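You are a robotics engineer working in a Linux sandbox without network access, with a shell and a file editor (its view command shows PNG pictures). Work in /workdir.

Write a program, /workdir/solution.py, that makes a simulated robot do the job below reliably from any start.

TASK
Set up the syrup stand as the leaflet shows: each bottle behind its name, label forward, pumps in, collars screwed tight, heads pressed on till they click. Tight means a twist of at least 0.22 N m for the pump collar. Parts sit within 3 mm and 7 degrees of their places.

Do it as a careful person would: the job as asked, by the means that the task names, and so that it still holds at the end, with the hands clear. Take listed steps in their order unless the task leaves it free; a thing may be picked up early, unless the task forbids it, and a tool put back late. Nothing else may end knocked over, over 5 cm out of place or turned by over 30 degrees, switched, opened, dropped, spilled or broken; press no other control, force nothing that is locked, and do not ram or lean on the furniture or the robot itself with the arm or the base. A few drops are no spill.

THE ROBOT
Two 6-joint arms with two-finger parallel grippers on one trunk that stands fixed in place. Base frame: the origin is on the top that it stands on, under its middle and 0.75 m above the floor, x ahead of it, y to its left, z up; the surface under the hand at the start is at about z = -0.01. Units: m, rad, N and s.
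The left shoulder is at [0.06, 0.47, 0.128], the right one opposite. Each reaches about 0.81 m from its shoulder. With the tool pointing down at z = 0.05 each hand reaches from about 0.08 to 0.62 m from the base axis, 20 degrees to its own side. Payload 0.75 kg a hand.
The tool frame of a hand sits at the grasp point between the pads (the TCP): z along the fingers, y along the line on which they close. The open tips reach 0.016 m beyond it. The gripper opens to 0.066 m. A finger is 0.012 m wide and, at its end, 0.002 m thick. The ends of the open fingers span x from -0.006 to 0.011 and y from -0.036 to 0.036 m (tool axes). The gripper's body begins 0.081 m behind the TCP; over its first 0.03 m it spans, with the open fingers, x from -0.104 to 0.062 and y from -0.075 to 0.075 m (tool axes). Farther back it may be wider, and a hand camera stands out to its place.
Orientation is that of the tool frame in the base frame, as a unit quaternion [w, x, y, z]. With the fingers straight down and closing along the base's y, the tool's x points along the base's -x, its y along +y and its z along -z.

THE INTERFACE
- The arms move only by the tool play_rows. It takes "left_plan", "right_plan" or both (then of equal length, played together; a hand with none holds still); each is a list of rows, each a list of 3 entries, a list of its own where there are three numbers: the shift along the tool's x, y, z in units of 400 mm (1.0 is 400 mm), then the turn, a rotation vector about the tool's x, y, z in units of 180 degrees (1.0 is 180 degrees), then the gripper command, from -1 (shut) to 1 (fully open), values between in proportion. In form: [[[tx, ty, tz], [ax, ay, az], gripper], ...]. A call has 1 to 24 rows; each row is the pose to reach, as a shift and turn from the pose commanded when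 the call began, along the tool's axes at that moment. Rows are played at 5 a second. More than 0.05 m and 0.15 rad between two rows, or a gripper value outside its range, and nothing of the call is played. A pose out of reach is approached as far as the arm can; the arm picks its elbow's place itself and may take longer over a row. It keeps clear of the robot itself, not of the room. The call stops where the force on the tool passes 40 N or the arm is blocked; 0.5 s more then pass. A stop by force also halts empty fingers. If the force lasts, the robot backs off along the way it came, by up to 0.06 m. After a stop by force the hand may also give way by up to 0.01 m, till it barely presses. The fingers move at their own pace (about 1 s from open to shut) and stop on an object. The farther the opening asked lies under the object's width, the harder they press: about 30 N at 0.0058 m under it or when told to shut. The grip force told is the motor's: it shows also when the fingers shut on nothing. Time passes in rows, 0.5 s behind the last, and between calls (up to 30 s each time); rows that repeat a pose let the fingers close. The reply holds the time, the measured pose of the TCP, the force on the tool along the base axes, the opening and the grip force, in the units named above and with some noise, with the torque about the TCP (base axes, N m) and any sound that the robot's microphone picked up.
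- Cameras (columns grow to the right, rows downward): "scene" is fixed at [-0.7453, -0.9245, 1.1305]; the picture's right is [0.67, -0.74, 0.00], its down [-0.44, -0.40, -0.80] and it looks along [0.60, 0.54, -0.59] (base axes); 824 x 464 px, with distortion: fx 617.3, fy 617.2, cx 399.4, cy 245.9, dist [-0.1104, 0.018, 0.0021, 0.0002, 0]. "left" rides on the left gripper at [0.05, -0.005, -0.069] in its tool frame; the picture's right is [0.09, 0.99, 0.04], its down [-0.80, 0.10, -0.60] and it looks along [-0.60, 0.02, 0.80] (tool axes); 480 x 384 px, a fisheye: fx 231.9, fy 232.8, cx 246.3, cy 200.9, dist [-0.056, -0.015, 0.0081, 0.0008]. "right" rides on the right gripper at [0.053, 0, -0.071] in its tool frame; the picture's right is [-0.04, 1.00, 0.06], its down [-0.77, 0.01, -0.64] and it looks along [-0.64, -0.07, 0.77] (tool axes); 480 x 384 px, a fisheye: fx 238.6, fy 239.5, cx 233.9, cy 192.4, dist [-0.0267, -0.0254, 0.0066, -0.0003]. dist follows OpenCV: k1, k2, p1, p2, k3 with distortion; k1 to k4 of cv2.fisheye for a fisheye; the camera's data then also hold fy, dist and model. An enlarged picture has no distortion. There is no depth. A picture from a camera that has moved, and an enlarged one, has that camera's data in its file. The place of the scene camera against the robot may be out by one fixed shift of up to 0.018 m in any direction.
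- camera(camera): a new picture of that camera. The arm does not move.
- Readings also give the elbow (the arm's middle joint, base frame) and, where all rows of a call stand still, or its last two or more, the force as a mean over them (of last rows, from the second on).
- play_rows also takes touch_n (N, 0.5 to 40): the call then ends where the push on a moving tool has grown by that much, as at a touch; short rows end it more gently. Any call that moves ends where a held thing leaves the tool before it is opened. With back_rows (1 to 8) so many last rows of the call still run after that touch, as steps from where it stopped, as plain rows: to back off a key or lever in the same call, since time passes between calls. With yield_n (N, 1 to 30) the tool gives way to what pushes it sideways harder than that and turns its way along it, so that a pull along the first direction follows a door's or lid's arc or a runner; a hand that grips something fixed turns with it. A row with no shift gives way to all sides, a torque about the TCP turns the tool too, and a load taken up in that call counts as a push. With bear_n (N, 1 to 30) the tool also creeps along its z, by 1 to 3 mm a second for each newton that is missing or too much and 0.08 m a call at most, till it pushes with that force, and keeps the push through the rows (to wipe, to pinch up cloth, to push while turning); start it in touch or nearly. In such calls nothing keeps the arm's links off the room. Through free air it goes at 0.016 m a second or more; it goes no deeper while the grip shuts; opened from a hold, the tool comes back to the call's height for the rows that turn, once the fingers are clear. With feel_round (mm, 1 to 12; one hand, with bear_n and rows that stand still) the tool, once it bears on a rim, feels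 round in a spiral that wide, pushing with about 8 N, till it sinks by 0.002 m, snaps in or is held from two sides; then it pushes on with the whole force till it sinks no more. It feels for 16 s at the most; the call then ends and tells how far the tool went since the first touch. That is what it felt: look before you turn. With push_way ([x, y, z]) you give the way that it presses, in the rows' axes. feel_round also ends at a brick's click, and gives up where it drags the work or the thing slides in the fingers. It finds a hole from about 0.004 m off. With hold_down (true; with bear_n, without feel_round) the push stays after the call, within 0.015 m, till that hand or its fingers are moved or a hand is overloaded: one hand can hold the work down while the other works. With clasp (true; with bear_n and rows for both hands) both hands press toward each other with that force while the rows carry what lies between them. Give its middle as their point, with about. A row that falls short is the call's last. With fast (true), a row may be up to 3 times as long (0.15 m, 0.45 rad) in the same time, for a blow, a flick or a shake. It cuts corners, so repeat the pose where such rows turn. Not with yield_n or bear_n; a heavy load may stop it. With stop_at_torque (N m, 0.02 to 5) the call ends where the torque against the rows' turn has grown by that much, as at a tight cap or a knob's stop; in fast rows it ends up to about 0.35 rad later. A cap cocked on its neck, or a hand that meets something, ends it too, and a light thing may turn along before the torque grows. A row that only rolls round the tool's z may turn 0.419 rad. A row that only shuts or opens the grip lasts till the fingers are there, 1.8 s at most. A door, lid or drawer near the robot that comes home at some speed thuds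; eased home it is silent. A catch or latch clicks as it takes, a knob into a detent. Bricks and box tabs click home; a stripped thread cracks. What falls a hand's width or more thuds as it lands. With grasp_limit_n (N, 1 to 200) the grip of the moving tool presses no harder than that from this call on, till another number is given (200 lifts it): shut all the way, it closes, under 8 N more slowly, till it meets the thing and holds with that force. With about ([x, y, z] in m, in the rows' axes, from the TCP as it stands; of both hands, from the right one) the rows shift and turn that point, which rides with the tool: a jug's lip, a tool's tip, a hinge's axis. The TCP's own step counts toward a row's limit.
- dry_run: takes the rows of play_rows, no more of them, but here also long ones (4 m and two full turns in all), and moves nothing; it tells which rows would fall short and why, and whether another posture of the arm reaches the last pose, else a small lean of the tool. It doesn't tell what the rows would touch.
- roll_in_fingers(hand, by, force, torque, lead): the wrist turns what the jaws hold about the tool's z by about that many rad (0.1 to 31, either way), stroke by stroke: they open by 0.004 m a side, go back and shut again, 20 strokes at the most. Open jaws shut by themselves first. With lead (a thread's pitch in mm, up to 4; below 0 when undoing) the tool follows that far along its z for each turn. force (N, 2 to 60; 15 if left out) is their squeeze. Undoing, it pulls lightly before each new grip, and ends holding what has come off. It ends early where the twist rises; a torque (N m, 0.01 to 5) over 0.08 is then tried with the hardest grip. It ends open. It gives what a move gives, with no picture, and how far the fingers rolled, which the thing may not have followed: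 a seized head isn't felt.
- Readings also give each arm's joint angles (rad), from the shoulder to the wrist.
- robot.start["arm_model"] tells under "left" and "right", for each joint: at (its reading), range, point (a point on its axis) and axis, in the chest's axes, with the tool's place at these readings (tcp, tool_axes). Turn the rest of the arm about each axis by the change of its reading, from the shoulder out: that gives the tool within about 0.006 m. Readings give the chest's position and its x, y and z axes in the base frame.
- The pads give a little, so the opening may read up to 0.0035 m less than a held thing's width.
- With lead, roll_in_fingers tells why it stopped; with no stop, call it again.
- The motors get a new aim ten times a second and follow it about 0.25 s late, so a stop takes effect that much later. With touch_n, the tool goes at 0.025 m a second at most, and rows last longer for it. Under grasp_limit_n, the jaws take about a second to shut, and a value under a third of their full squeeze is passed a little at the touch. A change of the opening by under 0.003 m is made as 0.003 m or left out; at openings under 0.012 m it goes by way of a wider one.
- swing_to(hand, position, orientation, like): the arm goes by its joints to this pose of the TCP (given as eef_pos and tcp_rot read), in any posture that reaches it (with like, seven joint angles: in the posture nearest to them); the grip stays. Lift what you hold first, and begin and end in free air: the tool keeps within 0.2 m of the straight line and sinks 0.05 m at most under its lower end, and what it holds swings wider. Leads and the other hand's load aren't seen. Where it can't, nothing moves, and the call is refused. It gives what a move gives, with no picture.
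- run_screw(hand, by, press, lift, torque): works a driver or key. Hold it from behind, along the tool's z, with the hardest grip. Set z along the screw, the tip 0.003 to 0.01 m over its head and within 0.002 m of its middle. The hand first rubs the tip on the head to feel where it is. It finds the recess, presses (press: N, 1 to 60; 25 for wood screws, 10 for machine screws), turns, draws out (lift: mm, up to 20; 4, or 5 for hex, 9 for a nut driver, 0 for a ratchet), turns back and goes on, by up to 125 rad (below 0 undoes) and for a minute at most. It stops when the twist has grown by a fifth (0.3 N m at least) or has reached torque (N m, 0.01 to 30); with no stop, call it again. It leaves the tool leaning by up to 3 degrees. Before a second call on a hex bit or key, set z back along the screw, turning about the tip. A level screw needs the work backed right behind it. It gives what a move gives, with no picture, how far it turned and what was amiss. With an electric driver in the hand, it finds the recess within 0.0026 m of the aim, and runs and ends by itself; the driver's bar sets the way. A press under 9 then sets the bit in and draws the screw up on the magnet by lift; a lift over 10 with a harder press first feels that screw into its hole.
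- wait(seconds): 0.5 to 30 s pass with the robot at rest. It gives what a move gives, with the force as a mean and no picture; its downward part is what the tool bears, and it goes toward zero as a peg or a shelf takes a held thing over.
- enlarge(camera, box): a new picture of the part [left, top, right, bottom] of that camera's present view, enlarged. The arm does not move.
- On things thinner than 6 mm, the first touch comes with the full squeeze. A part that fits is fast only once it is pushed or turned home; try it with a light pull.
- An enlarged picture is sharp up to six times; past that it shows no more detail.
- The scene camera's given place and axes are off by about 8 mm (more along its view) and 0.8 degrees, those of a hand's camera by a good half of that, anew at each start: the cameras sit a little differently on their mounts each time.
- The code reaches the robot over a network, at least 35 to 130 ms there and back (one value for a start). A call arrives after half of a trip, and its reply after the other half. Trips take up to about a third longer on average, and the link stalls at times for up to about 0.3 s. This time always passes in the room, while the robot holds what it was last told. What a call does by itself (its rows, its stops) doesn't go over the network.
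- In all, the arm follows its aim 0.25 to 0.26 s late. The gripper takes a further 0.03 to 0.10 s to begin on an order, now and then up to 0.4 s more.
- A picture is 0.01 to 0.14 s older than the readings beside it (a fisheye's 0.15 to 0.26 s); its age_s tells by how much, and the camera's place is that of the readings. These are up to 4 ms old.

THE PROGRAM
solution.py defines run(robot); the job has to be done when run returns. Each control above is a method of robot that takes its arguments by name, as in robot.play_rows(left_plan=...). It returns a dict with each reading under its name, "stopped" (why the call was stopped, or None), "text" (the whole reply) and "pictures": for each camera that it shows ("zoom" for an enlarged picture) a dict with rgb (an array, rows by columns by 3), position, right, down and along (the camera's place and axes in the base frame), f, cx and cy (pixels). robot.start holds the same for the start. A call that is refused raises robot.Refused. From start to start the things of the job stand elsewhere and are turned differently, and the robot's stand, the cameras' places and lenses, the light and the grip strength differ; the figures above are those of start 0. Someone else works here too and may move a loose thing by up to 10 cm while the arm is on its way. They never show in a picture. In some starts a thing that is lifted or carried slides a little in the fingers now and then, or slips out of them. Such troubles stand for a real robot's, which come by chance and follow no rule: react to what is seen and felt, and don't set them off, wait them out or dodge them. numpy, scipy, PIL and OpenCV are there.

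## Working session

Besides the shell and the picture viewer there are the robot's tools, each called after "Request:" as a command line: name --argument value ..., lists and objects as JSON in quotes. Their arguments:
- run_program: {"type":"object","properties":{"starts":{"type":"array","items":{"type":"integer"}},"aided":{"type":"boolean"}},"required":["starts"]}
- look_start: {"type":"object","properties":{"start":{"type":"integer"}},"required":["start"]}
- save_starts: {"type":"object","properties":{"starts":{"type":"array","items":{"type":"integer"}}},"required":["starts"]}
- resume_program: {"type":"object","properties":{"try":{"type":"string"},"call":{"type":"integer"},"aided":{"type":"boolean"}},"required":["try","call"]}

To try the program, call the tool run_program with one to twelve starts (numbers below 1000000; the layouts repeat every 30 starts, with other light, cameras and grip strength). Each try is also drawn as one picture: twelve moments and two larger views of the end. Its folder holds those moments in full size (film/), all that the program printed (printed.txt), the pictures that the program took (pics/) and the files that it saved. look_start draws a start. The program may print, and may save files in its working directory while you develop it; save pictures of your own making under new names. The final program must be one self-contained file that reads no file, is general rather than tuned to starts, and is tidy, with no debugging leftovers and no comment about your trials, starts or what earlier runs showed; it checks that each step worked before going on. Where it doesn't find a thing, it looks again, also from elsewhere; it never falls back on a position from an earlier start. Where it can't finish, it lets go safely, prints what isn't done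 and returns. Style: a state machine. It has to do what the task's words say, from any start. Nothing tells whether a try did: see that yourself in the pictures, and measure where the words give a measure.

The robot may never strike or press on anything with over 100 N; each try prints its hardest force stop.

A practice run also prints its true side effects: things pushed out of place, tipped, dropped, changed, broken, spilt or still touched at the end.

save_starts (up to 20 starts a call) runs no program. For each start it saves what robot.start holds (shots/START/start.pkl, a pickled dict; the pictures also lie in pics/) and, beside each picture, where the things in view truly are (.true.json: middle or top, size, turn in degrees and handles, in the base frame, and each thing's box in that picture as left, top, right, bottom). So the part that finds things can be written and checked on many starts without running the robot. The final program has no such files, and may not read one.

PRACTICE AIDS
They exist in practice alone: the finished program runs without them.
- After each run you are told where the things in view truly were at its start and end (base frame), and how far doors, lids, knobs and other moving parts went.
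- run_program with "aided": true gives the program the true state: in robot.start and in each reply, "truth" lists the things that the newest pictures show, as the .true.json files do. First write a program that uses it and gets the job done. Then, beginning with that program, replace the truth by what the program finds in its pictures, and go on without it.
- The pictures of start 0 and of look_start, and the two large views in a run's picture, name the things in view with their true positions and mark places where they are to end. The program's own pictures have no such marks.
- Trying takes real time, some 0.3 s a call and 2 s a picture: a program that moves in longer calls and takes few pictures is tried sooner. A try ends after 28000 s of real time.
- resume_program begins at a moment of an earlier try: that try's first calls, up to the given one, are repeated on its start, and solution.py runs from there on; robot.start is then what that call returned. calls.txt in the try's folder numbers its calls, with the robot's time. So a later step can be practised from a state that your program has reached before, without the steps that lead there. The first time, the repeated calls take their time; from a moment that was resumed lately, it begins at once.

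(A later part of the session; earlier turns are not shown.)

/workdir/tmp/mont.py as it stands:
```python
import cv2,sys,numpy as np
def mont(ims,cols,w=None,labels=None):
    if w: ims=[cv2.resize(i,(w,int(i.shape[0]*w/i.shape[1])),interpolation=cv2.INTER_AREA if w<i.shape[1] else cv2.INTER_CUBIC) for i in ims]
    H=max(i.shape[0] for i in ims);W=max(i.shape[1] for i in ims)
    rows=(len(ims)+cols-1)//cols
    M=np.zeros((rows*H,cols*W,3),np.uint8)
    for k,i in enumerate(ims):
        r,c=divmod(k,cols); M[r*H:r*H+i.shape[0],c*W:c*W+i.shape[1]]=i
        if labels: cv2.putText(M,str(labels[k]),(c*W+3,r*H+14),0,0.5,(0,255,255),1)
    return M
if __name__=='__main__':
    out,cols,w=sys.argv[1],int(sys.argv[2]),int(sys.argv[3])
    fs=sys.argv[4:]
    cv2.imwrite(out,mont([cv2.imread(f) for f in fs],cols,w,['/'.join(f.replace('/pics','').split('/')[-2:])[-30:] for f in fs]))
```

```bash
cd /workdir && cat src/5_spotting.py src/3_vision.py
```

```text
# ------------------------------------------------------------------ spotting
# Rough poses from colours, the likeliest first. Each is checked by a closer look before it is believed.


def spot_stand(view):
    """Poses of the stand, each with its order of names: two plates with the third colour between them."""
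    chart, height = Chart([view]), STAND_HEIGHT - 5 * MM
    masks, blobs = {}, []
    for flavour in FLAVOURS:
        mask = cv2.morphologyEx((chart.layer(flavour, height) > 0.4).astype(np.uint8), cv2.MORPH_CLOSE, np.ones((5, 5)))
        masks[flavour] = cv2.morphologyEx(mask, cv2.MORPH_OPEN, np.ones((3, 3)))
        _, _, stats, middles = cv2.connectedComponentsWithStats(masks[flavour])
        blobs += [(flavour, middle[::-1]) for stat, middle in zip(stats[1:], middles[1:]) if 90 < stat[4] < 600]
    for (first, left), (last, right) in itertools.permutations(blobs, 2):
        between = [flavour for flavour in FLAVOURS if flavour not in (first, last)]
        middle, size = (left + right) / 2, chart.cell * norm(right - left) / (2 * PITCH)
        row, column = middle.astype(int)
        if (first != last and left[1] > right[1] and 0.7 < size < 1.35
                and masks[between[0]][row - 3:row + 4, column - 3:column + 4].sum() > 10):
            R = rz(heading(right - left))
            yield Pose(np.r_[chart.low + chart.cell * middle, height] - PLATE_Y * R[:, 1], R), (first, *between, last)


def spot_bottles(chart, table, scale, flavour):
    surface = chart.layer(flavour, table + scale * SYRUP_TOP)
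    score = chart.around(surface, 0.012, 0.022) - 0.5 * chart.around(surface, 0.032, 0.04)
    return [Pose(np.r_[xy, table]) for _, xy in chart.peaks(score, 0.25, 0.05)]


def spot_collars(chart, table, scale):
    gold, light = (chart.layer(hue, table + scale * COLLAR_HEIGHT) for hue in ("gold", "light"))
    hole = soft(chart.around(light, 0, 0.005) / chart.around(light, 0.01, 0.015), 0.95, 0.7)
    score = hole * chart.around(gold, 0.01, 0.015) - chart.around(gold, 0.024, 0.03)
    return [Pose(np.r_[xy, table]) for _, xy in chart.peaks(score, 0.3)]


def turned_peaks(chart, table, yaws, scores, least, apart):
    """Poses at the peaks of scores that are given for each of some headings."""
    best = np.argmax(scores, axis=0)
    return [Pose(np.r_[xy, table], rz(yaws[best[tuple(np.rint((xy - chart.low) / chart.cell).astype(int))]]))
            for _, xy in chart.peaks(np.max(scores, axis=0), least, apart)]


def spot_fallen_bottles(chart, table, scale, flavour):
    """Poses of fallen bottles; the neck may be at either end."""
    syrup, yaws = chart.layer(flavour, table + scale * BOTTLE_HALF), np.arange(0, 180, 6) * DEG
    scores = [chart.along(syrup, yaw, (-0.022, 0.022), (-0.042, 0.042)) for yaw in yaws]
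    return turned_peaks(chart, table, yaws, scores, 0.4, 0.06)


def spot_heads(chart, table, scale):
    black = chart.layer("black", table + scale * COLLAR_HEIGHT)
    dark = soft(chart.layer("light", table + scale * COLLAR_HEIGHT), 1.0, 0.3)
    body = chart.around(black, 0, 0.009) - chart.around(black, 0.017, 0.022)
    yaws, scores = np.arange(0, 360, 6) * DEG, []
    for yaw in yaws:
        left, spout, right = (chart.along(dark, yaw, (x - 0.0025, x + 0.0025), (-0.035, -0.021)) for x in (-0.01, 0, 0.01))
        scores.append(body * (0.3 + np.tanh(3 * (spout - np.maximum(left, right)))))
    return turned_peaks(chart, table, yaws, scores, 0.2, 0.025)


def spot_holders(chart, table, scale):
    """Poses of the holder: a bluish steel bar with the white flanges of three pumps on it."""
    steel = chart.layer("steel", table + scale * HOLDER_HEIGHT + 3 * MM)
    foot = soft(chart.around(chart.layer("grey", table + scale * COLLAR_HEIGHT), 0, 0.025), 0.3, 0.9)
    flange = foot * (chart.around(steel, 0.0145, 0.018) - chart.around(steel, 0, 0.01))
    yaws, cell = np.arange(-90, 90, 3) * DEG, np.array([-2, 2]) * MM
    scores = [np.min([chart.along(flange, yaw, slot * scale * HOLDER_PITCH + cell, cell) for slot in (-1, 0, 1)], axis=0)
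              for yaw in yaws]
    return turned_peaks(chart, table, yaws, scores, 0.04, 0.03)


# -------------------------------------------------------------------- seeing


def sample(image, pixels):
    """The image's values at an array of pixel places; zero outside of it."""
    shape = pixels.shape[:-1]
    flat = pixels.reshape(-1, 2).astype(np.float32)
    grid = np.vstack([flat, np.zeros((-len(flat) % 256 or 256, 2), np.float32)]).reshape(-1, 256, 2)
    values = cv2.remap(image, grid, None, cv2.INTER_LINEAR)
    return values.reshape(-1, *image.shape[2:])[:len(flat)].reshape(shape + image.shape[2:])


def project(lens, points):
    """Pixel places of points that are given in the camera's frame."""
    x, y, z = np.moveaxis(points, -1, 0)
    if lens.get("model") == "fisheye":
        radius = np.hypot(x, y) + 1e-12
        angle = np.minimum(np.arctan2(radius, z), 1.5)
        scale = angle * np.polyval(np.r_[lens["dist"][::-1], 1], angle**2) / radius
    else:
        scale = 1 / np.maximum(z, 1e-3)
    return np.stack([lens["cx"] + lens["f"] * scale * x, lens["cy"] + lens.get("fy", lens["f"]) * scale * y], -1)


class View:
    """A picture from a hand's camera, with the camera's true pose."""

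    def __init__(self, arm, picture):
        self.arm, self.lens = arm, picture
        self.joints = arm.camera_joints(camera_pose(picture))
        self.tool = arm.true_forward(self.joints)
        self.camera = self.tool @ arm.mount()
        self.rgb = np.asarray(picture["rgb"], np.float32)
        self.free = np.ones(self.rgb.shape[:2], np.float32)
        if picture.get("model") == "fisheye":
            v, u = np.indices(self.free.shape)
            self.free[np.hypot(u - picture["cx"], v - picture["cy"]) > 0.98 * picture["f"]] = 0
        for piece in finger_pieces(arm.gap()):
            self.hide(self.tool(piece))

    def pixels(self, points):
        return project(self.lens, self.camera.inv()(points))

    def hide(self, body):
        """Takes what a convex body, given by its corners, covers out of use."""
        points = self.camera.inv()((body[:, None] + body[None]).reshape(-1, 3) / 2)
        points = points[unit(points)[:, 2] > 0.15]
        if len(points) > 2:
            cv2.fillConvexPoly(self.free, cv2.convexHull(project(self.lens, points).astype(np.int32)), 0)

    def shows(self, pixels):
        return sample(self.free, pixels) > 0.99

    def density(self, point):
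        """Pixels to the metre at a point."""
        return norm(self.pixels(point + MM * self.camera.R[:, 0]) - self.pixels(point)) / MM

    def balanced(self):
        """The picture in shares of the table's colour."""
        pixels = self.rgb[::3, ::3][self.free[::3, ::3] > 0]
        pixels = pixels[pixels.min(1) >= np.percentile(pixels.min(1), 45)]
        return cv2.GaussianBlur(self.rgb, (0, 0), 0.7) / (np.median(pixels, axis=0) + 1)

    def across(self, edges):
        """Pixel places of edge samples and the directions across them, from the inner side out."""
        at = self.pixels(edges[:, :3])
        along = self.pixels(edges[:, :3] + 1e-4 * edges[:, 3:6]) - at
        out = self.pixels(edges[:, :3] + 1e-4 * edges[:, 6:9]) - at
        normal = unit(along[:, ::-1] * [-1, 1])
        return at, normal * np.where((normal * out).sum(1) < 0, -1, 1)[:, None]

    def find_edges(self, edges, reach):
        """Looks across each sample for its change of colour. Gives places, directions, seen, found."""
        at, normal = self.across(edges)
        offsets = np.arange(-np.ceil(reach) - 3, np.ceil(reach) + 3.1, 0.5)
        line = at[:, None] + offsets[None, :, None] * normal[:, None]
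        colours = sample(self.rgb, line)
        for side in (-1.2, 1.2):
            colours += sample(self.rgb, line + side * (normal[:, ::-1] * [-1, 1])[:, None])
        slope = 2 * gaussian_filter1d(colours, 1.8, axis=1, order=1) / (gaussian_filter1d(colours, 8, axis=1) + 24)
        strength = edge_strength(slope, edges[:, None, 9:12])
        usable = cv2.erode(self.shows(line).astype(np.uint8), np.ones((1, 11), np.uint8), borderValue=0) > 0
        best = (strength * usable * np.exp(-0.5 * (offsets / reach) ** 2))[:, 1:-1].argmax(1) + 1
        row = np.arange(len(edges))
        before, peak, after = (strength[row, best + i] for i in (-1, 0, 1))
        offset = offsets[best] + 0.25 * np.clip((before - after) / np.minimum(before - 2 * peak + after, -1e-9), -2, 2)
        seen = usable[:, len(offsets) // 2]
        found = seen & usable[row, best] & (peak > np.maximum(0.05 * norm(edges[:, 9:12], axis=1), 0.012))
        return at + offset[:, None] * normal, normal, seen, found

    def edge_score(self, edges, shifts, blur):
        """How well the edges match the picture under each of the shifts."""
        logs = cv2.GaussianBlur(np.log(self.rgb + 8), (0, 0), blur)
        free = cv2.erode(self.free, np.ones((int(2 * blur) | 1,) * 2))[..., None]
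        at, normal = self.across(edges)
        places = self.pixels(edges[:, None, :3] + shifts[None])
        slope = sum(sample(cv2.Sobel(logs, -1, 1 - i, i) * free, places) * normal[:, i, None, None] for i in (0, 1))
        full = np.maximum(norm(edges[:, None, 9:12], axis=2), 0.2) * 1.6 / blur
        return np.clip(edge_strength(slope, edges[:, None, 9:12]) / full, -1, 1).sum(0)


def look(arm):
    return View(arm, arm.link.call("camera", camera=arm.name)["pictures"][arm.name])


def in_sight(arm, pose, point):
    return unit((pose @ arm.mount()).inv()(point))[2] > np.cos(42 * DEG)


def zoom(arm, points, margin=6):
    """An enlarged view that takes in the points."""
    size = np.array(arm.lens["rgb"].shape[1::-1])
    pixels = project(arm.lens, (arm.pose() @ arm.mount()).inv()(points))
    low = np.clip(pixels.min(0) - margin, 0, size - 40)
    high = np.clip(pixels.max(0) + margin, low + 40, size)
    reply = arm.link.call("enlarge", camera=arm.name, box=[int(value) for value in (*low, *high)])
    return View(arm, reply["pictures"]["zoom"])


def edge_strength(slope, step):
    """The slope's part along the expected step of colour; all of it where none is expected."""
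    return np.where(step.any(-1), (slope * unit(step)).sum(-1), 0.8 * norm(slope, axis=-1))


def moved_edges(edges, pose, scale=1.0):
    return np.hstack([pose(scale * edges[:, :3]), edges[:, 3:6] @ pose.R.T, edges[:, 6:9] @ pose.R.T, edges[:, 9:]])


def placed_edges(outline, pose, scale, view):
    """The edges of an outline that face the camera, in the base frame."""
    return moved_edges(outline(pose.inv()(view.camera.p) / scale), pose, scale)


def search(outline, scale, view, poses, reach, count=1, axes=(EX, EY), steps=10):
    """The poses that match best, each unlike the others, of some poses under a grid of shifts along two axes."""
    line = np.linspace(-reach, reach, 2 * steps + 1)
    shifts = np.array([a * axes[0] + b * axes[1] for a in line for b in line if np.hypot(a, b) <= reach * 1.05])
    blur = max(1.2, 0.6 * view.density(placed_edges(outline, poses[0], scale, view)[:, :3].mean(0)) * reach / steps)
    scores = np.array([view.edge_score(placed_edges(outline, pose, scale, view), shifts, blur) for pose in poses])
    found = []
    for _ in range(count):
        pose, shift = np.unravel_index(scores.argmax(), scores.shape)
        found.append(poses[pose].moved(shifts[shift]))
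        scores[:, norm(shifts - shifts[shift], axis=1) < 1.5 * reach / steps] = -np.inf
    return found


class Fit:
    """Lays an outline on the edges in some views.

    spread: how far the pose may stray from the guess, along and about the axes. Results: pose, match (the
    share of the visible outline that lies on edges), support (their count) and information.
    """

    def __init__(self, outline, scale, views, guess, spread, reach=3 * MM, axes=(EX, EY, EZ)):
        self.pose = guess
        root = np.kron(np.eye(2), axes) / spread
        prior = root @ root.T
        for share in (1, 0.7, 0.45, 0.3, 0.2, 0.2):
            marks = []
            for view in views:
                edges = placed_edges(outline, self.pose, scale, view)
                pixels = max(2.5, max(share * reach, 0.55 * MM) * view.density(edges[:, :3].mean(0)))
                at, normal, seen, found = view.find_edges(edges, pixels)
                marks.append((view, self.pose.inv()(edges[found, :3]), at[found], normal[found], pixels, seen.sum()))
            for _ in range(3):
                miss, J, tolerance = (np.concatenate(part) for part in zip(*(self.misses(*m[:5]) for m in marks)))
                weight = 1 / (tolerance**2 + miss**2) / (1 + (miss / (3 * tolerance)) ** 2)
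                self.information = J.T @ (J * weight[:, None])
                step = np.linalg.solve(self.information + prior, J.T @ (miss * weight) + prior @ self.pose.to(guess))
                self.pose = self.pose.moved(step[:3], step[3:])
        self.support = int((abs(miss) < 1.8 * tolerance).sum())
        self.match = self.support / max(sum(mark[5] for mark in marks), 30)

    def misses(self, view, points, at, normal, pixels):
        points = self.pose(points)
        here = view.pixels(points)
        slope = np.stack([((view.pixels(points + 1e-5 * axis) - here) * normal).sum(1) / 1e-5 for axis in np.eye(3)], 1)
        J = np.hstack([slope, np.cross(points - self.pose.p, slope)])
        return ((at - here) * normal).sum(1), J, np.full(len(points), pixels / 4)


def soft(value, start, end):
    """A ramp from 0 at start to 1 at end."""
    return np.clip((value - start) / (end - start), 0, 1).astype(np.float32)


def hues(balanced):
    """How much each pixel looks like each flavour's colour, like gold, black, grey and steel, and how light it is."""
    red, green, blue = np.moveaxis(np.log(balanced + 0.06), -1, 0)
    lightness = balanced.max(-1)
    return {"vanilla": soft(green - blue, 0.2, 0.45) * soft(red - green, -0.25, -0.1) * soft(red - green, 0.5, 0.35)
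            * soft(green - blue - (red - green), 0.05, 0.25),
            "cherry": soft(red - green, 0.25, 0.55) * soft(red - green - (green - blue), 0.1, 0.35),
            "mint": soft(green - red, 0.18, 0.42) * soft(green - blue, 0.05, 0.2),
            "gold": soft(green - blue, 0.15, 0.4) * soft(green - blue - (red - green), 0, 0.15),
            "black": soft(lightness, 0.62, 0.38) * soft(red - blue, 0.5, 0.3),
            "grey": soft(abs(lightness - 0.7), 0.35, 0.18) * soft(abs(red - green) + abs(blue - green), 0.2, 0.12),
            "steel": soft(blue - red, -0.04, 0.12),
            "light": lightness.astype(np.float32)}


class Chart:
    """A level grid over the table, on which views are laid."""

    def __init__(self, views, low=(-0.1, -0.62), high=(0.72, 0.55), cell=2 * MM):
        self.low, self.cell = np.array(low), cell
        self.xy = np.stack(np.meshgrid(*(np.arange(a, b, cell) for a, b in zip(low, high)), indexing="ij"), -1)
        self.views, self.layers = [(view, view.balanced()) for view in views], {}
        self.likely = np.ones(self.xy.shape[:2])

    def layer(self, hue, height):
        """A hue in the mean of the views at one height: what truly lies that high comes out sharp."""
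        if height not in self.layers:
            points = np.dstack([self.xy, np.full(self.xy.shape[:2], height)])
            total = weights = 0.002
            for view, colours in self.views:
                pixels = view.pixels(points)
                weight = (view.shows(pixels) * unit(view.camera.p - points)[..., 2] ** 4)[..., None]
                total, weights = total + weight * sample(colours, pixels), weights + weight
            self.layers[height] = hues(total / weights)
        return self.layers[height][hue]

    def around(self, layer, inner, outer):
        """The mean of a layer over a ring around each cell."""
        radii = self.cell * norm(np.indices((41, 41)) - 20, axis=0)
        kernel = ((radii >= inner) & (radii <= outer)).astype(np.float32)
        return cv2.filter2D(layer, -1, kernel / kernel.sum())

    def along(self, layer, yaw, ahead, aside):
        """The mean of a layer over a rectangle, given by two ranges, that is turned about each cell."""
        reach = int(np.hypot(abs(np.array(ahead)).max(), abs(np.array(aside)).max()) / self.cell) + 1
        x, y = np.tensordot(rz(-yaw)[:2, :2], self.cell * (np.indices((2 * reach + 1,) * 2) - reach), 1)
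        kernel = ((x >= ahead[0]) & (x <= ahead[1]) & (y >= aside[0]) & (y <= aside[1])).astype(np.float32)
        return cv2.filter2D(layer, -1, kernel / kernel.sum())

    def peaks(self, score, least, apart=0.025):
        """The scores and places of the peaks, the highest first."""
        score, found = score * self.likely, []
        while score.max() > least and len(found) < 10:
            found.append((score.max(), self.xy.reshape(-1, 2)[score.argmax()]))
            score[norm(self.xy - found[-1][1], axis=2) < apart] = least
        return found
```

```bash
cd /workdir && cat dev/sol.py dev/ck.py dev/hooks.py tmp/m13.py; ls runs | tail -70 | tr '\n' ' '
```

```text
import sys,glob,pickle,json,types
sys.path[:0]=['/workdir/dev','/workdir/tmp']
from off import loadrun,loadpic,bright,save,grid,mont
for _f in sorted(glob.glob('/workdir/src/[0-9]*.py')): exec(compile(open(_f).read(),_f,'exec'))
np.set_printoptions(suppress=True,linewidth=220,precision=2)
U6=np.repeat([1e3,1/DEG],3)
def fake(L):
    st=dict(L[0][2]);link=Link(types.SimpleNamespace(start=st,Refused=Exception))
    return link,{h:Arm(link,h) for h in('left','right')}
def lastlog(run): return pickle.load(open(run+'/log.pkl','rb'))
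def mkview(link,A,p):
    link.readings=p['read']; return View(A[p['cam']],p)
def rectv(v,O,ex,ey,w,h,res,g=.01):
    a=np.arange(-w/2,w/2+1e-9,res);b=np.arange(h/2,-h/2-1e-9,-res)
    X=np.array(O)+a[None,:,None]*ex+b[:,None,None]*ey
    uv=v.pixels(X).astype(np.float32)
    im=bright(cv2.remap(v.rgb,uv[...,0],uv[...,1],cv2.INTER_CUBIC))
    return grid(im,w,h,res,g) if g else im
def sidev(v,O,w,h,res,g=.01):
    d=np.array(O)-v.camera.p; ex=unit(np.cross(d,EZ)); return rectv(v,O,ex,EZ,w,h,res,g)
def calibrated(run):
    L,P=loadrun(run);link,A=fake(L);c=pickle.load(open(run+'/calib.pkl','rb'))
    for h in A: A[h].errors=c['errors'][h]
    for p in P: p['view']=mkview(link,A,p);p['gap']=p['read'][p['cam']+'_finger_gap']
    notes={}
    for l in open(run+'/out.txt'):
        if l.startswith('['): notes.setdefault(int(l[1:l.index(']')]),l[l.index(']')+2:].strip())
    for p in P: p['note']=notes.get(p['n'],'')
    return L,P,link,A,c
def draw(v,E,z=1,col=(255,0,0),im=None):
    if im is None: im=cv2.resize(bright(v.rgb),None,fx=z,fy=z,interpolation=cv2.INTER_CUBIC)
    for u in v.pixels(E[:,:3]): cv2.circle(im,tuple((((u+.5)*z-.5)*8).round().astype(int).tolist()),8,col,-1,cv2.LINE_AA,3)
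    return im
def runviews(run,base=None):
    """zoom views of a (possibly resumed) run, with the notes printed after them"""
    from PIL import Image
    L=lastlog(run);C=pickle.load(open((base or run)+'/check.pkl','rb'));c=C[max(C)]
    link=Link(types.SimpleNamespace(start=c['start'],Refused=Exception));A={h:Arm(link,h) for h in('left','right')}
    for a,d in zip(A.values(),c['arms']): a.errors=d['errors']
    N=[n for n,l in enumerate(L) if l[0]=='enlarge'];F=sorted(glob.glob(run+'/pics/*zoom.png'),key=lambda f:int(f.split('/')[-1].split('_')[0]))[-len(N):]
    notes={}
    for l in open(run+'/out.txt'):
        if l.startswith('[') and ('] measure' in l or '] hold' in l): notes.setdefault(int(l[1:l.index(']')]),l[l.index(']')+2:].strip())
    V={}
    for n,f in zip(N,F):
        link.readings=next(l[2] for l in L[n::-1] if 'time_s' in l[2])
        v=View(A[L[n][1]['camera']],dict(L[n][2]['pictures']['zoom'],rgb=np.array(Image.open(f).convert('RGB'))));v.note=notes.get(n,'');v.truth=L[n][2].get('truth');v.file=f;V[n]=v
    return V,c
from sol import *
def ckworld(run,n):
    C=pickle.load(open(f'/workdir/runs/{run}/check.pkl','rb'));c=C[max(k for k in C if k<=n)]
    link=Link(types.SimpleNamespace(start=c['start'],Refused=Exception));arms=[Arm(link,h) for h in('left','right')];link.readings=c['read']
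    w=World();w.scale,w.order=c['scale'],c['order']
    for kind,P,f,slot,done in c['things']:
        t=Thing(kind,Pose(*P),f);t.slot=slot;t.done=done;w.things.append(t)
    w.stand=w.things[0];w.places=c.get('places') or [np.array(t[1][0]) for k in C if k<=n for t in C[k]['things'] if t[3] is None]
    for a,d in zip(arms,c['arms']):
        a.errors=d['errors'];a.opening=d['opening']
        if d['held'] is not None: a.held,a.in_hand=w.things[d['held']],Pose(*d['in_hand'])
    return w,arms,c

import pickle, time
LOG=[]
_OUT=open('out.txt','w')
np.set_printoptions(precision=2,suppress=True,linewidth=200)
def pr(*a): print(f'[{len(LOG)-1}]',*a,file=_OUT,flush=True)
def _strip(r):
    r=dict(r); r['pictures']={k:{a:b for a,b in v.items() if a!='rgb'} for k,v in r['pictures'].items()}; return r
_init,_call=Link.__init__,Link.call
def _i(self,robot): _init(self,robot); LOG.append(('start',{},_strip(robot.start)))
def _c(self,control,**kw):
    r=_call(self,control,**kw); LOG.append((control,kw,_strip(r)))
    extra=[l for l in r['text'].split('\n') if not l.startswith(('left_','right_','time_s','chest','right joints','left joints','taken','stops so far')) and 'times; it has' not in l]
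    if extra or r['stopped']: pr('  TEXT',control,[e[:100] for e in extra])
    return r
Link.__init__,Link.call=_i,_c
def savelog(): pickle.dump(LOG,open('log.pkl','wb'))
U6=np.repeat([1e3,1/DEG],3)
def truth(word,near=None):
    for l in LOG[:-6:-1]:
        T=[t for t in l[2].get('truth') or [] if word in t['name']]
        if T: return min(T,key=lambda t:0 if near is None else norm(np.subtract(t['centre'],near)))
def tr(thing):
    t=truth({'pump':'syrup pump','bottle':thing.flavour,'fallen bottle':thing.flavour}.get(thing.kind,thing.kind),thing.pose.p)
    return (t['centre'],t['yaw'],t.get('tilt'),t.get('foot_top_z')) if t else ''
FITS=[]
_fit=Fit.__init__
def _f(self,*a,**k): _fit(self,*a,**k); FITS.append(self)
Fit.__init__=_f
_measure=measure
def measure(world,thing,views,*a,**k):
    b=thing.pose;n=len(FITS);r=_measure(world,thing,views,*a,**k);f=max(FITS[n:],key=lambda f:f.match)
    pr('measure',thing,bool(r),round(f.match,2),f.support,'d',(b.to(f.pose)*U6).round(1),'at',(f.pose.p*1e3).round(1),round(f.pose.yaw/DEG,1),tr(thing));return r
_ch=check_hold
def check_hold(world,arm,*a,**k):
    b=arm.in_hand;t=arm.held;n=len(FITS)
    try: r=_ch(world,arm,*a,**k)
    except Trouble: pr('hold FAILED',t,arm.gap(),max([f.match for f in FITS[n:]]+[0]),tr(t));raise
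    h=world.scale*HANDLES[t.kind].height*EZ;P=arm.pose()@arm.in_hand
    pr('hold',t,round(FITS[n].match,2),round(max(f.match for f in FITS[n:]),2),'d',np.r_[(arm.in_hand(h)-b(h))*1e3,b.to(arm.in_hand)[3:]/DEG].round(1),'gap',arm.gap(),arm.reading('grasp_force'),'at',(P.p*1e3).round(1),round(P.yaw/DEG,1),round(P.tilt/DEG,1),tr(t));return r
_nudge=Arm.nudge
VERB=[0]
def _n(self,goal,point,rise,**k):
    _nudge(self,goal,point,rise,**k)
    if VERB[0]: pr('  n',round(rise*1e3,1),k.get('push',0),'off',(self.off(goal,point)*U6).round(1),'z',round(self.pose()(point)[2]*1e3,1),'F',self.reading('contact_force').round().astype(int))
Arm.nudge=_n
_lc=label_contrasts
def label_contrasts(*a):
    r=_lc(*a);pr('label',{k:round(float(v),2) for k,v in r.items()});return r
DRIVES=[]
_drive=Arm.drive
def _d(self,path,push=0.,learn=.5,**k):
    last,ways=self.joints(),np.zeros(6)
    for q in path: ways=np.clip(ways+(q-last)/.0012,-1,1);last=q
    r=_drive(self,path,push,learn,**k);q=self.joints()
    DRIVES.append(dict(n=len(LOG)-1,h=self.name,rows=len(path),ways=ways,want=last,q=q,aim=self.inverse(self.aim),held=self.held and self.held.kind,push=push,learn=learn,J=self.jacobian(q,self.forward(q).p),miss=self.forward(q).to(self.forward(last))))
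    return r
Arm.drive=_d
def savelog(): pickle.dump(LOG,open('log.pkl','wb'));pickle.dump(DRIVES,open('drives.pkl','wb'))

_P=lambda P:None if P is None else (P.p,P.R)
_Q=lambda P:None if P is None else Pose(*P)
CHECK={};BASE=[0];RESUME=None;STOP=[None]
def checkpoint(job,name):
    world,arms=job.world,job.arms;n=len(LOG)-1+BASE[0];m=job.move;ix=lambda t:world.things.index(t) if t in world.things else None
    CHECK[n]=dict(name=name,scale=world.scale,order=world.order,things=[(t.kind,_P(t.pose),t.flavour,t.slot,t.done) for t in world.things],start={k:v for k,v in LOG[0][2].items() if k!='truth'},read=_strip(job.link.readings),
      arms=[dict(errors=a.errors,bias=a.bias,aim=_P(a.aim),opening=a.opening,held=ix(a.held),in_hand=_P(a.in_hand)) for a in arms],tours=list(job.tours),places=list(world.places),sounds=job.link.sounds,part=ix(job.part),
      move=m and (m.merit,arms.index(m.arm),ix(m.thing),_P(m.hold),_P(m.target),m.slot))
    return n
def restore(robot):
    BASE[0],c=RESUME
    st=dict(c['start']);st['pictures']={k:dict(v,rgb=np.zeros((384,480,3),np.uint8)) for k,v in st['pictures'].items()}
    class R:
        start=st
        def __getattr__(s,k): return getattr(robot,k)
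    job=Job(R());world=job.world;job.link.readings=robot.start if 'time_s' in robot.start else c['read']
    world.scale,world.order,job.calibrated,job.tours,job.link.sounds=c['scale'],c['order'],True,c.get('tours',[]),c.get('sounds','')
    for kind,P,f,slot,*done in c['things']:
        t=Thing(kind,Pose(*P),f);t.slot=slot;t.done=done[0] if done else slot is not None;world.things.append(t)
    world.places=c.get('places') or [t.pose.p for t in world.things];world.stand=world.things[0];th=lambda i:None if i is None else world.things[i]
    for a,d in zip(job.arms,c['arms']):
        a.errors,a.bias,a.aim,a.opening,a.held,a.in_hand=d['errors'],d.get('bias',np.zeros(6)),Pose(*d['aim']),d['opening'],th(d['held']),_Q(d['in_hand'])
    m=c.get('move');job.part=th(c.get('part'))
    if m: job.move=Move(m[0],job.arms[m[1]],th(m[2]),_Q(m[3]),_Q(m[4]),m[5])
    return job,getattr(job,c.get('name','choose'))
def _state(name,f):
    def g(self):
        n=checkpoint(self,name) if self.calibrated and name not in('accept','recover','finish') and len(LOG)-1+BASE[0] not in CHECK else len(LOG)-1+BASE[0]
        m=self.move
        if name=='take': pr('TAKE',n,m.thing,m.slot,round(m.merit,2),m.arm.name,(tool_angles((m.thing.pose@m.hold).R)/DEG).round(),round(tool_angles((m.target@m.hold).R)[0]/DEG))
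        elif name=='accept': pr('ACCEPT',self.part,self.part.slot,(self.world.seat(self.part.kind,self.part.slot).to(self.part.pose)*U6).round(1),tr(self.part))
        elif name!='choose': pr(name.upper(),n,self.trouble if name=='recover' else '',round(time.process_time()),self.link.readings['time_s'])
        if name=='recover': print(n,str(self.trouble)[:90])
        if STOP[0] and STOP[0](self,name): return None
        return f(self)
    return g
for _n_ in 'calibrate choose search take stand_up put_back place screw press check accept recover finish'.split(): setattr(Job,_n_,_state(_n_,getattr(Job,_n_)))
def _wrap(name,show):
    f=globals()[name]
    def g(*a,**k):
        r=f(*a,**k);pr(' ',name,*show(r,*a,**k));return r
    globals()[name]=g
_wrap('gauge_collar',lambda r,w,arm,slot:(round(r*1e3,1),tr(w.fitted('collar',slot))))
_wrap('plan_stroke',lambda r,*a:(r[0].name,len(r[1]),(tool_angles(r[1][0].R)/DEG).round()))
_wrap('twist',lambda r,arm:(round(r,2),arm.gap()))
_wrap('press',lambda r,arm,goal,point,most:(arm.link.clicked(),(arm.off(goal,point)*U6).round(1),[round(l[2][arm.name+'_contact_force'][2]) for l in LOG[-5:] if 'time_s' in l[2]]))
_lower=Arm.lower
def _l(self,goal,point,*a,**k):
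    n=len(LOG);r=_lower(self,goal,point,*a,**k);pr('  lower',len(LOG)-n,'left',round(r*1e3,1),(self.off(goal,point)*U6).round(1),self.reading('contact_force').round(),tr(self.held) if self.held else '');return r
Arm.lower=_l
def run(robot):
    try:
        if RESUME:
            job,first=restore(robot);job.calibrate=first
            job.run()
        else: Job(robot).run()
    finally:
        savelog();pickle.dump(CHECK,open('check.pkl','wb'))
import sys,re,time; sys.path.insert(0,'dev')
import sol
from sol import *
pk=Chart.peaks
def p2(self,*a):
    r=pk(self,*a);self.last=r;return r
Chart.peaks=p2
for run in sys.argv[1:]:
    L,P,link,A,c=calibrated(run);k=c['scale'];tb=c['stand'][0][2]-k*STAND_HEIGHT;t0=time.time()
    T=list({(t['name'],tuple(t['centre'])):t for l in L for t in l[2].get('truth') or []}.values())
    def show(w,ps):
        o=[]
        for i,p in enumerate(ps):
            q=p([0,-.0145 if w=='head' else 0,0]);t=min(T,key=lambda t:norm((q-t['centre'])[:2])+(0 if w in t['name'] else .001));o.append(f"{ch.last[i][0]:.2f} {t['name'][:13]} {norm((q-t['centre'])[:2])*1e3:.0f}"+(f" {wrap(p.yaw-t['yaw']*DEG)/DEG:.0f}d" if w in('head','holder') else ''))
        print(w,o[:5 if w in ('head','collar') else 3])
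    w=World();w.stand=Thing('stand',Pose(*c['stand']));ch=w.chart([p['view'] for p in P if p['n'] in c['survey']])
    for f in FLAVOURS: show(f,spot_bottles(ch,tb,k,f))
    show('collar',spot_collars(ch,tb,k));show('head',spot_heads(ch,tb,k));show('holder',spot_holders(ch,tb,k));print(time.time()-t0)
012_start1 012_start12 012_start25 012_start7 013_start0 013_start16 014_start0 015_start0 016_start0 017_start0 018_start0 019_start0 020_start0 021_start0 022_start0 023_start0 024_start0 025_start0 026_start0 027_start0 028_start30 028_start31 028_start32 028_start33 031_start30 031_start34 031_start35 031_start36 031_start37 031_start38 032_start34 032_start35 032_start36 032_start37 032_start38 032_start39 032_start40 032_start41 032_start42 032_start43 033_start44 033_start45 033_start46 033_start47 033_start48 033_start49 033_start50 033_start51 033_start52 033_start53 033_start54 033_start55 034_start30 034_start34 034_start36 034_start39 034_start44 034_start46 035_start56 035_start57 035_start58 035_start59 035_start60 035_start61 035_start62 035_start63 035_start65 035_start67 035_start68 035_start71 
```

```bash
cd /workdir && ls runs/035_start65/pics | head -70 | tr '\n' ' '; cat dev/off.py | head -60; cat src/4_shapes.py
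```

```text
000_left.json 000_left.png 000_right.json 000_right.png 000_scene.json 000_scene.png 008_left.json 008_left.png 010_zoom.json 010_zoom.png 013_zoom.json 013_zoom.png 017_zoom.json 017_zoom.png 019_zoom.json 019_zoom.png 022_zoom.json 022_zoom.png 024_zoom.json 024_zoom.png 028_zoom.json 028_zoom.png 031_zoom.json 031_zoom.png 033_zoom.json 033_zoom.png 036_zoom.json 036_zoom.png 038_zoom.json 038_zoom.png 041_zoom.json 041_zoom.png 047_right.json 047_right.png 050_zoom.json 050_zoom.png 052_zoom.json 052_zoom.png 055_zoom.json 055_zoom.png 059_zoom.json 059_zoom.png 061_zoom.json 061_zoom.png 064_zoom.json 064_zoom.png 071_zoom.json 071_zoom.png 073_zoom.json 073_zoom.png 076_zoom.json 076_zoom.png 078_zoom.json 078_zoom.png 081_zoom.json 081_zoom.png 083_zoom.json 083_zoom.png 088_left.json 088_left.png 091_left.json 091_left.png 093_left.json 093_left.png 095_left.json 095_left.png 097_left.json 097_left.png 100_left.json 100_left.png import sys,json,pickle,glob,cv2,numpy as np,re
sys.path[:0]=['/workdir/dev','/workdir/tmp']
from kin import *
from mont import mont
np.set_printoptions(suppress=True,linewidth=220,precision=3)
def loadpic(f):
    p=json.load(open(f[:-4]+'.json'))
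    for k in ('position','right','down','along','dist'):
        if k in p: p[k]=np.array(p[k],float)
    p['rgb']=cv2.imread(f)[:,:,::-1].copy(); p['file']=f
    return p
def loadrun(d):
    L=pickle.load(open(glob.glob(d+'/**/log.pkl',recursive=True)[0],'rb'))
    fs=sorted([f for f in glob.glob(d+'/pics/*.png') if not f.split('/')[-1].startswith('000')],key=lambda f:int(f.split('/')[-1].split('_')[0]))
    out=[];last=L[0][2];i=0
    for n,(name,kw,r) in enumerate(L):
        if 'time_s' in r: last=r
        if name in('camera','enlarge'):
            p=loadpic(fs[i]);i+=1; p['cam']=kw['camera'];p['read']=last;p['n']=n;p['truth']=r.get('truth');p['zoom']=name=='enlarge';out.append(p)
    return L,out
def camR(p):
    u,_,vt=np.linalg.svd(np.array([p['right'],p['down'],p['along']]).T);return u@vt
def proj(p,X,C=None,R=None):
    C=p['position'] if C is None else C; R=camR(p) if R is None else R
    d=(np.asarray(X,float)-C)@R
    x,y,z=d[...,0],d[...,1],d[...,2]
    m=p.get('model')
    if m=='fisheye':
        r=np.hypot(x,y)+1e-12;t=np.arctan2(r,z);k=p['dist'];t2=t*t
        s=t*(1+t2*(k[0]+t2*(k[1]+t2*(k[2]+t2*k[3]))))/r;x,y=x*s,y*s
    else:
        x,y=x/z,y/z
        if m=='radial':
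            k=p['dist'];r=x*x+y*y;s=1+r*(k[0]+r*(k[1]+r*k[4]))
            x,y=x*s+2*k[2]*x*y+k[3]*(r+2*x*x),y*s+k[2]*(r+2*y*y)+2*k[3]*x*y
    return np.stack([p['cx']+p['f']*x,p['cy']+p.get('fy',p['f'])*y],-1)
def rect(p,O,ex,ey,w,h,res,C=None,R=None):
    a=np.arange(-w/2,w/2+1e-9,res);b=np.arange(h/2,-h/2-1e-9,-res)
    X=np.array(O)+a[None,:,None]*ex+b[:,None,None]*ey
    uv=proj(p,X,C,R).astype(np.float32)
    return cv2.remap(p['rgb'],uv[...,0],uv[...,1],cv2.INTER_CUBIC)
def bright(im,q=99.5):
    return (np.clip(im/np.percentile(im,q),0,1)**.8*255).astype(np.uint8)
def save(f,im): cv2.imwrite(f,np.ascontiguousarray(im[...,::-1]) if im.ndim==3 else im)
def grid(im,w,h,res,step=.01):
    im=im.copy()
    for k in range(-int(w/2/step),int(w/2/step)+1):
        x=int(round((k*step+w/2)/res)); im[::4,min(x,im.shape[1]-1)]=(0,255,255); cv2.putText(im,str(int(round(k*step*1000))),(x+1,10),0,.35,(255,255,0))
    for k in range(-int(h/2/step),int(h/2/step)+1):
        y=int(round((h/2-k*step)/res)); im[min(y,im.shape[0]-1),::4]=(0,255,255); cv2.putText(im,str(int(round(k*step*1000))),(0,y-1),0,.35,(255,255,0))
    return im
# -------------------------------------------------------------------- shapes
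# Sizes are those of a set of scale 1; the scale is measured. An edge sample is a row of twelve
# numbers: its place, its direction, the way out of the face, and the step of colour met that way.

FLAVOURS = ("vanilla", "cherry", "mint")
PAINT = {"table": (1, 1, 1), "wood": (0.52, 0.38, 0.28), "pocket": (0.2, 0.17, 0.15), "gold": (0.9, 0.7, 0.3),
         "vanilla": (1.17, 1.0, 0.25), "cherry": (0.9, 0.23, 0.23), "mint": (0.27, 0.8, 0.47)}
STAND_HEIGHT = 0.031
STAND_TOP = (0.2395, 0.0973)
PITCH = 0.078
POCKET_SIDE, POCKET_Y = 0.0513, 0.0087
PLATE, PLATE_Y = (0.0628, 0.0212), -0.0339
BOTTLE_HEIGHT, BOTTLE_HALF, BOTTLE_CORNER, BOTTLE_WALL = 0.116, 0.0248, 0.0098, (0.0024, 0.082)
BOTTLE_WEIGHT = 3.0
SYRUP_FOOT, SYRUP_TOP, SYRUP_HALF, SYRUP_CORNER = 0.0048, 0.0805, 0.0231, 0.0095
# A bottle's own frame in that of a fallen bottle, which lies on the table under the syrup's middle, the neck toward -y.
LYING = Pose([0, (SYRUP_FOOT + SYRUP_TOP) / 2, BOTTLE_HALF], rotm(EX * np.pi / 2))
# Sections from the shoulder to the lip: half width, rounding, height.
SHOULDER = np.array([(24.8, 9.8, 84.5), (21, 14, 93), (13, 13, 100.5), (13, 13, 113)]) * MM
LABEL_BANDS, LABEL_HALF = (0.0313, 0.0473, 0.0637, 0.0785), 0.0125
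NECK_FOOT, NECK_RADIUS, MOUTH_RADIUS = 0.103, 0.0134, 0.00977
NECK_PROFILE = np.array([(13.35, 104.6), (13.35, 113)]) * MM
PUMP_HEIGHT, PUMP_STEP, PUMP_SEAT = 0.1446, 0.1255, 0.103
PUMP_PROFILE = np.array([(3.4, 0), (3.4, 60.7), (9.15, 70.6), (9.15, 103), (12.7, 103), (12.7, 105), (7.6, 105), (7.6, 124),
                         (6.1, 125.5), (5.2, 125.5), (5.2, 134.9), (3.6, 134.9), (3.6, 143.4), (2.5, 144.6)]) * MM
HOLDER_HEIGHT, HOLDER_TOP, HOLDER_FOOT, HOLDER_PITCH = 0.114, (0.169, 0.0376), (0.176, 0.068), 0.0526
COLLAR_HEIGHT, COLLAR_ROOF, COLLAR_RADIUS, COLLAR_HOLE = 0.0163, 0.013, 0.0169, 0.008
COLLAR_SEAT, THREAD_LENGTH, THREAD_LEAD = PUMP_SEAT + 2 * MM - COLLAR_ROOF, 0.007, 0.003
COLLAR_PROFILE = np.array([(17.05, -0.3), (16.87, 14)]) * MM
HEAD_HEIGHT, HEAD_SOCKET, HEAD_RADIUS = 0.0205, 0.0113, 0.0122
HEAD_PROFILE = np.array([(11.2, 0.7), (11.46, 20.5)]) * MM
SPOUT, SPOUT_RADIUS = np.array([(0, -12, 15.9), (0, -32.2, 15), (0, -39.3, 9.9)]) * MM, 0.0031
ANY_STEP = np.zeros(3)


def colour_step(inner, outer):
    return np.log(np.add(PAINT[outer], 0.1)) - np.log(np.add(PAINT[inner], 0.1))


def hue_step(inner):
    """The step from a colour to a grey of the same brightness."""
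    step = colour_step(inner, "table")
    return step - step.mean()


def stroke(start, end, count, out, step):
    start, end = np.array(start, float), np.array(end, float)
    shares = np.linspace(0.1, 0.9, count)[:, None]
    return np.hstack([start + shares * (end - start), np.tile(np.r_[unit(end - start), out, step], (count, 1))])


def frame(middle, size, step, spacing=0.005, axes=(EX, EY)):
    """The four sides of a rectangle."""
    sides = []
    for i, sign in itertools.product((0, 1), (-1, 1)):
        centre, half = middle + sign * axes[i] * size[i] / 2, axes[1 - i] * size[1 - i] / 2
        sides.append(stroke(centre - half, centre + half, max(2, int(size[1 - i] / spacing)), sign * axes[i], step))
    return np.vstack(sides)


def ring(radius, height, step, count=32):
    angles = np.arange(count) * 2 * np.pi / count
    out = np.stack([np.cos(angles), np.sin(angles), 0 * angles], 1)
    return np.hstack([radius * out + height * EZ, np.cross(EZ, out), out, np.tile(step, (count, 1))])


def facing(edges, eye):
    """How squarely the way out of each sample points at the eye."""
    return (unit(eye - edges[:, :3]) * edges[:, 6:9]).sum(1)


def flanks(start, end, radius, eye, step, spacing=0.003):
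    """The two sides of a round rod as the eye sees them."""
    axis = unit(end - start)
    to_eye = eye - start - (eye - start) @ axis * axis
    if norm(to_eye) < 2 * radius:
        return np.zeros((0, 12))
    near = radius / norm(to_eye)
    outs = [near * unit(to_eye) + sign * np.sqrt(1 - near**2) * np.cross(axis, unit(to_eye)) for sign in (-1, 1)]
    count = 2 + int(norm(end - start) * norm(to_eye) / norm(eye - start) / spacing)
    return np.vstack([stroke(start + radius * out, end + radius * out, count, out, step) for out in outs])


def drum(profile, eye, step):
    """The silhouette, from above, of a body between two rings."""
    foot, top = (ring(radius, height, step, 48) for radius, height in profile)
    sides = flanks(profile[0, 1] * EZ, profile[1, 1] * EZ, profile[:, 0].mean(), eye, step)
    sides[:, :2] = sides[:, 6:8] * np.interp(sides[:, 2:3], profile[:, 1], profile[:, 0])
    return np.vstack([top[facing(top, eye) < 0], foot[facing(foot, eye) > 0], sides])


def covered(points, eye, profile, way=1):
    """Whether a turned body lies before the points as the eye sees them, or with way -1 behind them."""
    rays = points[:, None] + way * np.geomspace(0.8 * MM, 0.13, 70)[:, None] * unit(eye - points)[:, None]
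    radii = np.interp(rays[..., 2], profile[:, 1], profile[:, 0], left=0, right=0)
    return (norm(rays[..., :2], axis=2) < radii - 0.1 * MM).any(1)


def stand_outline(order):
    """The stand's top: its origin is the middle of it, and the name plates lie toward -y."""
    inner = []
    for slot, flavour in enumerate(order):
        x = (slot - 1) * PITCH
        inner.append(frame(np.array([x, POCKET_Y, 0]), (POCKET_SIDE,) * 2, colour_step("pocket", "wood")))
        inner.append(frame(np.array([x, PLATE_Y, 0]), PLATE, colour_step(flavour, "wood"), 0.004))
    rim = frame(np.zeros(3), STAND_TOP, colour_step("wood", "table"), 0.006)

    def outline(eye):
        return np.vstack(inner + [rim[facing(rim, eye) < -0.1]])
    return outline


def rounded_square(half, corner, height, step):
    bends = ring(corner, height, step, 24)[1::2]
    bends[:, :2] += (half - corner) * np.sign(bends[:, :2])
    sides = frame(height * EZ, (2 * (half - corner),) * 2, step, 0.0025)
    sides[:, :3] += corner * sides[:, 6:9]
    return np.vstack([bends, sides])


def corner_flanks(half, corner, low, high, eye, step):
    """The two sides of an upright body with a rounded square for its section."""
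    edges = np.vstack([flanks(np.r_[xy, low], np.r_[xy, high], corner, eye, step)
                       for xy in itertools.product((corner - half, half - corner), repeat=2)])
    return edges[(edges[:, :2] * edges[:, 6:8] > 0).all(1)]


def bottle_outline(flavour):
    """The glass, and the syrup, which fades toward its edges. Origin: the middle of the foot; the label faces -y."""
    step = 0.2 * unit(hue_step(flavour))
    near = np.vstack([rounded_square(BOTTLE_HALF, BOTTLE_CORNER, BOTTLE_WALL[0], ANY_STEP),
                      rounded_square(SYRUP_HALF, SYRUP_CORNER, SYRUP_FOOT, step),
                      rounded_square(SYRUP_HALF, SYRUP_CORNER, SYRUP_TOP, ANY_STEP)])
    far = rounded_square(SYRUP_HALF, SYRUP_CORNER, SYRUP_TOP, step)
    lip, throat = ring(MOUTH_RADIUS, BOTTLE_HEIGHT, step), ring(MOUTH_RADIUS, NECK_FOOT, step)
    neck = np.array([(NECK_RADIUS + MM, NECK_FOOT), (NECK_RADIUS + MM, BOTTLE_HEIGHT)])

    def outline(eye):
        sides = corner_flanks(SYRUP_HALF, SYRUP_CORNER, SYRUP_FOOT, SYRUP_TOP, eye, step)
        labelled = (sides[:, 1] < 0) & (sides[:, 2] > LABEL_BANDS[0])
        body = np.vstack([corner_flanks(BOTTLE_HALF, BOTTLE_CORNER, *BOTTLE_WALL, eye, ANY_STEP), sides[~labelled],
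                          near[facing(near, eye) > 0.16], far[facing(far, eye) < 0.12]])
        mouth = np.vstack([lip[norm(sighted(lip, eye, NECK_FOOT), axis=1) < MOUTH_RADIUS],
                           throat[norm(sighted(throat, eye, BOTTLE_HEIGHT), axis=1) < MOUTH_RADIUS],
                           drum(NECK_PROFILE, eye, -step)])
        on_syrup = norm(sighted(mouth, eye, SYRUP_TOP), 4, axis=1) < SYRUP_HALF - 1.5 * MM
        end_on = abs((unit(eye - body[:, :3]) * body[:, 3:6]).sum(1)) > 0.92
        return np.vstack([body[~covered(body[:, :3], eye, neck) & ~(end_on & (body[:, 5] == 0))], mouth[on_syrup]])
    return outline


def labelled_bottle_outline(flavour, lowest=0.0):
    plain, step = bottle_outline(flavour), colour_step(flavour, "table")
    bands = np.vstack([stroke((-LABEL_HALF, -BOTTLE_HALF, z), (LABEL_HALF, -BOTTLE_HALF, z), 8, way * EZ, step + 0.2)
                       for z, way in zip(LABEL_BANDS, (1, -1, 1, -1))])

    def outline(eye):
        edges = np.vstack([plain(eye), bands[unit(eye - bands[:, :3])[:, 1] < -0.2]])
        return edges[edges[:, 2] >= lowest]
    return outline


def fallen_neck_outline(eye):
    half, corner, height = SHOULDER.T[..., None]
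    side, strokes = unit(np.cross(EZ, LYING.inv()(eye))), []
    for out in (side, -side):
        points = (half - corner) * np.sign(out) + corner * out + height * EZ
        strokes += [stroke(start, end, 6, out, ANY_STEP) for start, end in zip(points, points[1:])]
    return moved_edges(np.vstack(strokes), LYING)


def fallen_bottle_outline(flavour):
    step = 0.2 * unit(hue_step(flavour))

    def outline(eye):
        neck, eye = fallen_neck_outline(eye), LYING.inv()(eye)
        parts = [corner_flanks(BOTTLE_HALF, BOTTLE_CORNER, *BOTTLE_WALL, eye, ANY_STEP),
                 corner_flanks(SYRUP_HALF, SYRUP_CORNER, SYRUP_FOOT, SYRUP_TOP, eye, step)[::2]]
        for height, way in ((SYRUP_FOOT, -1), (SYRUP_TOP, 1)):
            end = rounded_square(SYRUP_HALF, SYRUP_CORNER, height, step)
            parts.append(end[facing(end, eye) * way * np.sign(height - eye[2]) > 0.2])
            parts[-1][:, 6:9] = way * EZ
        return np.vstack([neck, moved_edges(np.vstack(parts), LYING)])
    return outline


def sighted(edges, eye, height):
    """Where the lines of sight through the samples pass a height."""
    rays = edges[:, :3] - eye
    return eye[:2] + rays[:, :2] * (height - eye[2]) / rays[:, 2:]


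def pump_outline(eye, lowest=0.0):
    """A pump from some height up. Origin: the end of its tube."""
    parts = [ring(radius, height, ANY_STEP, int(6 + 2.2 * radius / MM)) for radius, height in PUMP_PROFILE[np.r_[0, 5:14]]]
    parts += [flanks(low[1] * EZ, high[1] * EZ, low[0], eye, ANY_STEP, 0.002)
              for low, high in zip(PUMP_PROFILE, PUMP_PROFILE[1:]) if low[0] == high[0]]
    edges = np.vstack(parts)
    return edges[(edges[:, 2] >= lowest) & ~covered(edges[:, :3], eye, PUMP_PROFILE)]


def collar_outline(eye):
    """Origin: the middle of the collar's open foot."""
    hole = ring(COLLAR_HOLE, COLLAR_HEIGHT, -hue_step("gold"))
    return np.vstack([drum(COLLAR_PROFILE, eye, hue_step("gold")), hole[facing(hole, eye) > 0]])


def fitted_collar_outline(eye):
    edges = drum(COLLAR_PROFILE, eye, ANY_STEP)
    return edges[~covered(edges[:, :3] + COLLAR_SEAT * EZ, eye, PUMP_PROFILE[6:] + [MM, 0])]


def head_outline(eye):
    """Origin: the middle of the head's foot; the spout points along -y."""
    step = np.full(3, 0.6)
    body = drum(HEAD_PROFILE, eye, step)
    spout = np.vstack([flanks(start, end, SPOUT_RADIUS, eye, step, 0.002) for start, end in zip(SPOUT, SPOUT[1:])])
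    x, y = sighted(body, eye, SPOUT[0, 2]).T
    profile = np.array([(HEAD_RADIUS + MM, 0), (HEAD_RADIUS + MM, HEAD_HEIGHT)])
    lost = covered(spout[:, :3], eye, profile) | covered(spout[:, :3], eye, profile, -1)
    return np.vstack([body[(y > 0) | (abs(x) > 1.6 * SPOUT_RADIUS)], spout[~lost]])


def post(radius, low, high, half=(0, 0), middle=(0, 0)):
    """An upright solid with a rounded rectangle for its section: middle, half sizes, rounding."""
    return np.r_[middle, (low + high) / 2, half, (high - low) / 2, radius]


SOLIDS = {
    "stand": [post(0, -STAND_HEIGHT, 0, np.divide(STAND_TOP, 2))],
    "holder": [post(0, 0, HOLDER_HEIGHT, np.divide(HOLDER_TOP, 2)), post(0, 0, 0.004, np.divide(HOLDER_FOOT, 2))],
    "bottle": [post(0.0098, 0, 0.09, (0.015, 0.015)), post(0.021, 0.09, 0.099), post(NECK_RADIUS, 0.099, BOTTLE_HEIGHT)],
    "fallen bottle": [post(0, 0, 2 * BOTTLE_HALF, (BOTTLE_HALF, 0.046), (0, -0.003)),
                      post(0, 0.011, 0.038, (NECK_RADIUS, 0.012), (0, -0.061))],
    "pump": [post(0.0034, 0, 0.065), post(0.0092, 0.065, PUMP_SEAT), post(0.0127, PUMP_SEAT, 0.105),
             post(0.0076, 0.105, 0.125), post(0.0052, 0.125, PUMP_HEIGHT)],
    "collar": [post(COLLAR_RADIUS, 0, COLLAR_HEIGHT)],
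    "head": [post(HEAD_RADIUS, 0, HEAD_HEIGHT), post(SPOUT_RADIUS, 0.008, 0.019, (0, 0.013), (0, -0.025))],
}

# Sections through a finger in the tool frame (mm): z, x from and to, y from and to beyond half the gap.
FINGER = np.array([(16, -1.5, 8.5, 0, 2.6), (-25, -17, 18, 4, 20), (-38, -23, 26, 5, 27), (-50, -28, 31, 5, 29),
                   (-62, -20, 20, 5, 29), (-76, -20, 20, 5, 29)]) * MM


def finger_pieces(gap, rim=0.7 * MM):
    """The corners of convex pieces that cover the fingers."""
    sections = [np.array([(x, y + gap / 2, z + rim) for x in (x0 - rim, x1 + rim) for y in (y0 - rim, y1 + rim)])
                for z, x0, x1, y0, y1 in FINGER]
    return [np.vstack(pair) * [1, side, 1] for pair in zip(sections, sections[1:]) for side in (-1, 1)]


def lattice(low, high, spacing=0.013):
    """Points over the faces of a box."""
    lines = [np.linspace(a, b, int((b - a) / spacing) + 2) for a, b in zip(low, high)]
    points = np.array(list(itertools.product(*lines)))
    return points[((points == low) | (points == high)).any(1)]


# The rail, the motor, the housing that stands out in front, and the camera.
HAND_BODY = np.vstack([lattice((-0.02, -0.077, -0.101), (0.02, 0.077, -0.076), 0.016),
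                       lattice((-0.04, -0.035, -0.23), (0.03, 0.035, -0.11), 0.04),
                       lattice((-0.112, -0.025, -0.142), (-0.055, 0.025, -0.098), 0.018),
                       lattice((0.042, -0.009, -0.096), (0.063, 0.009, -0.07))])
FINGER_POINTS = np.array([(x, y, z) for section in zip(FINGER, FINGER[1:])
                          for z, x0, x1, y0, y1 in np.linspace(*section, int((section[0][0] - section[1][0]) / 0.007) + 1,
                                                               endpoint=False)
                          for x in (x0, (x0 + x1) / 2, x1) for y in (y0, y1)])


def hand_points(gap):
    finger = FINGER_POINTS + gap / 2 * EY
    return np.vstack([finger, finger * [1, -1, 1], HAND_BODY])
```

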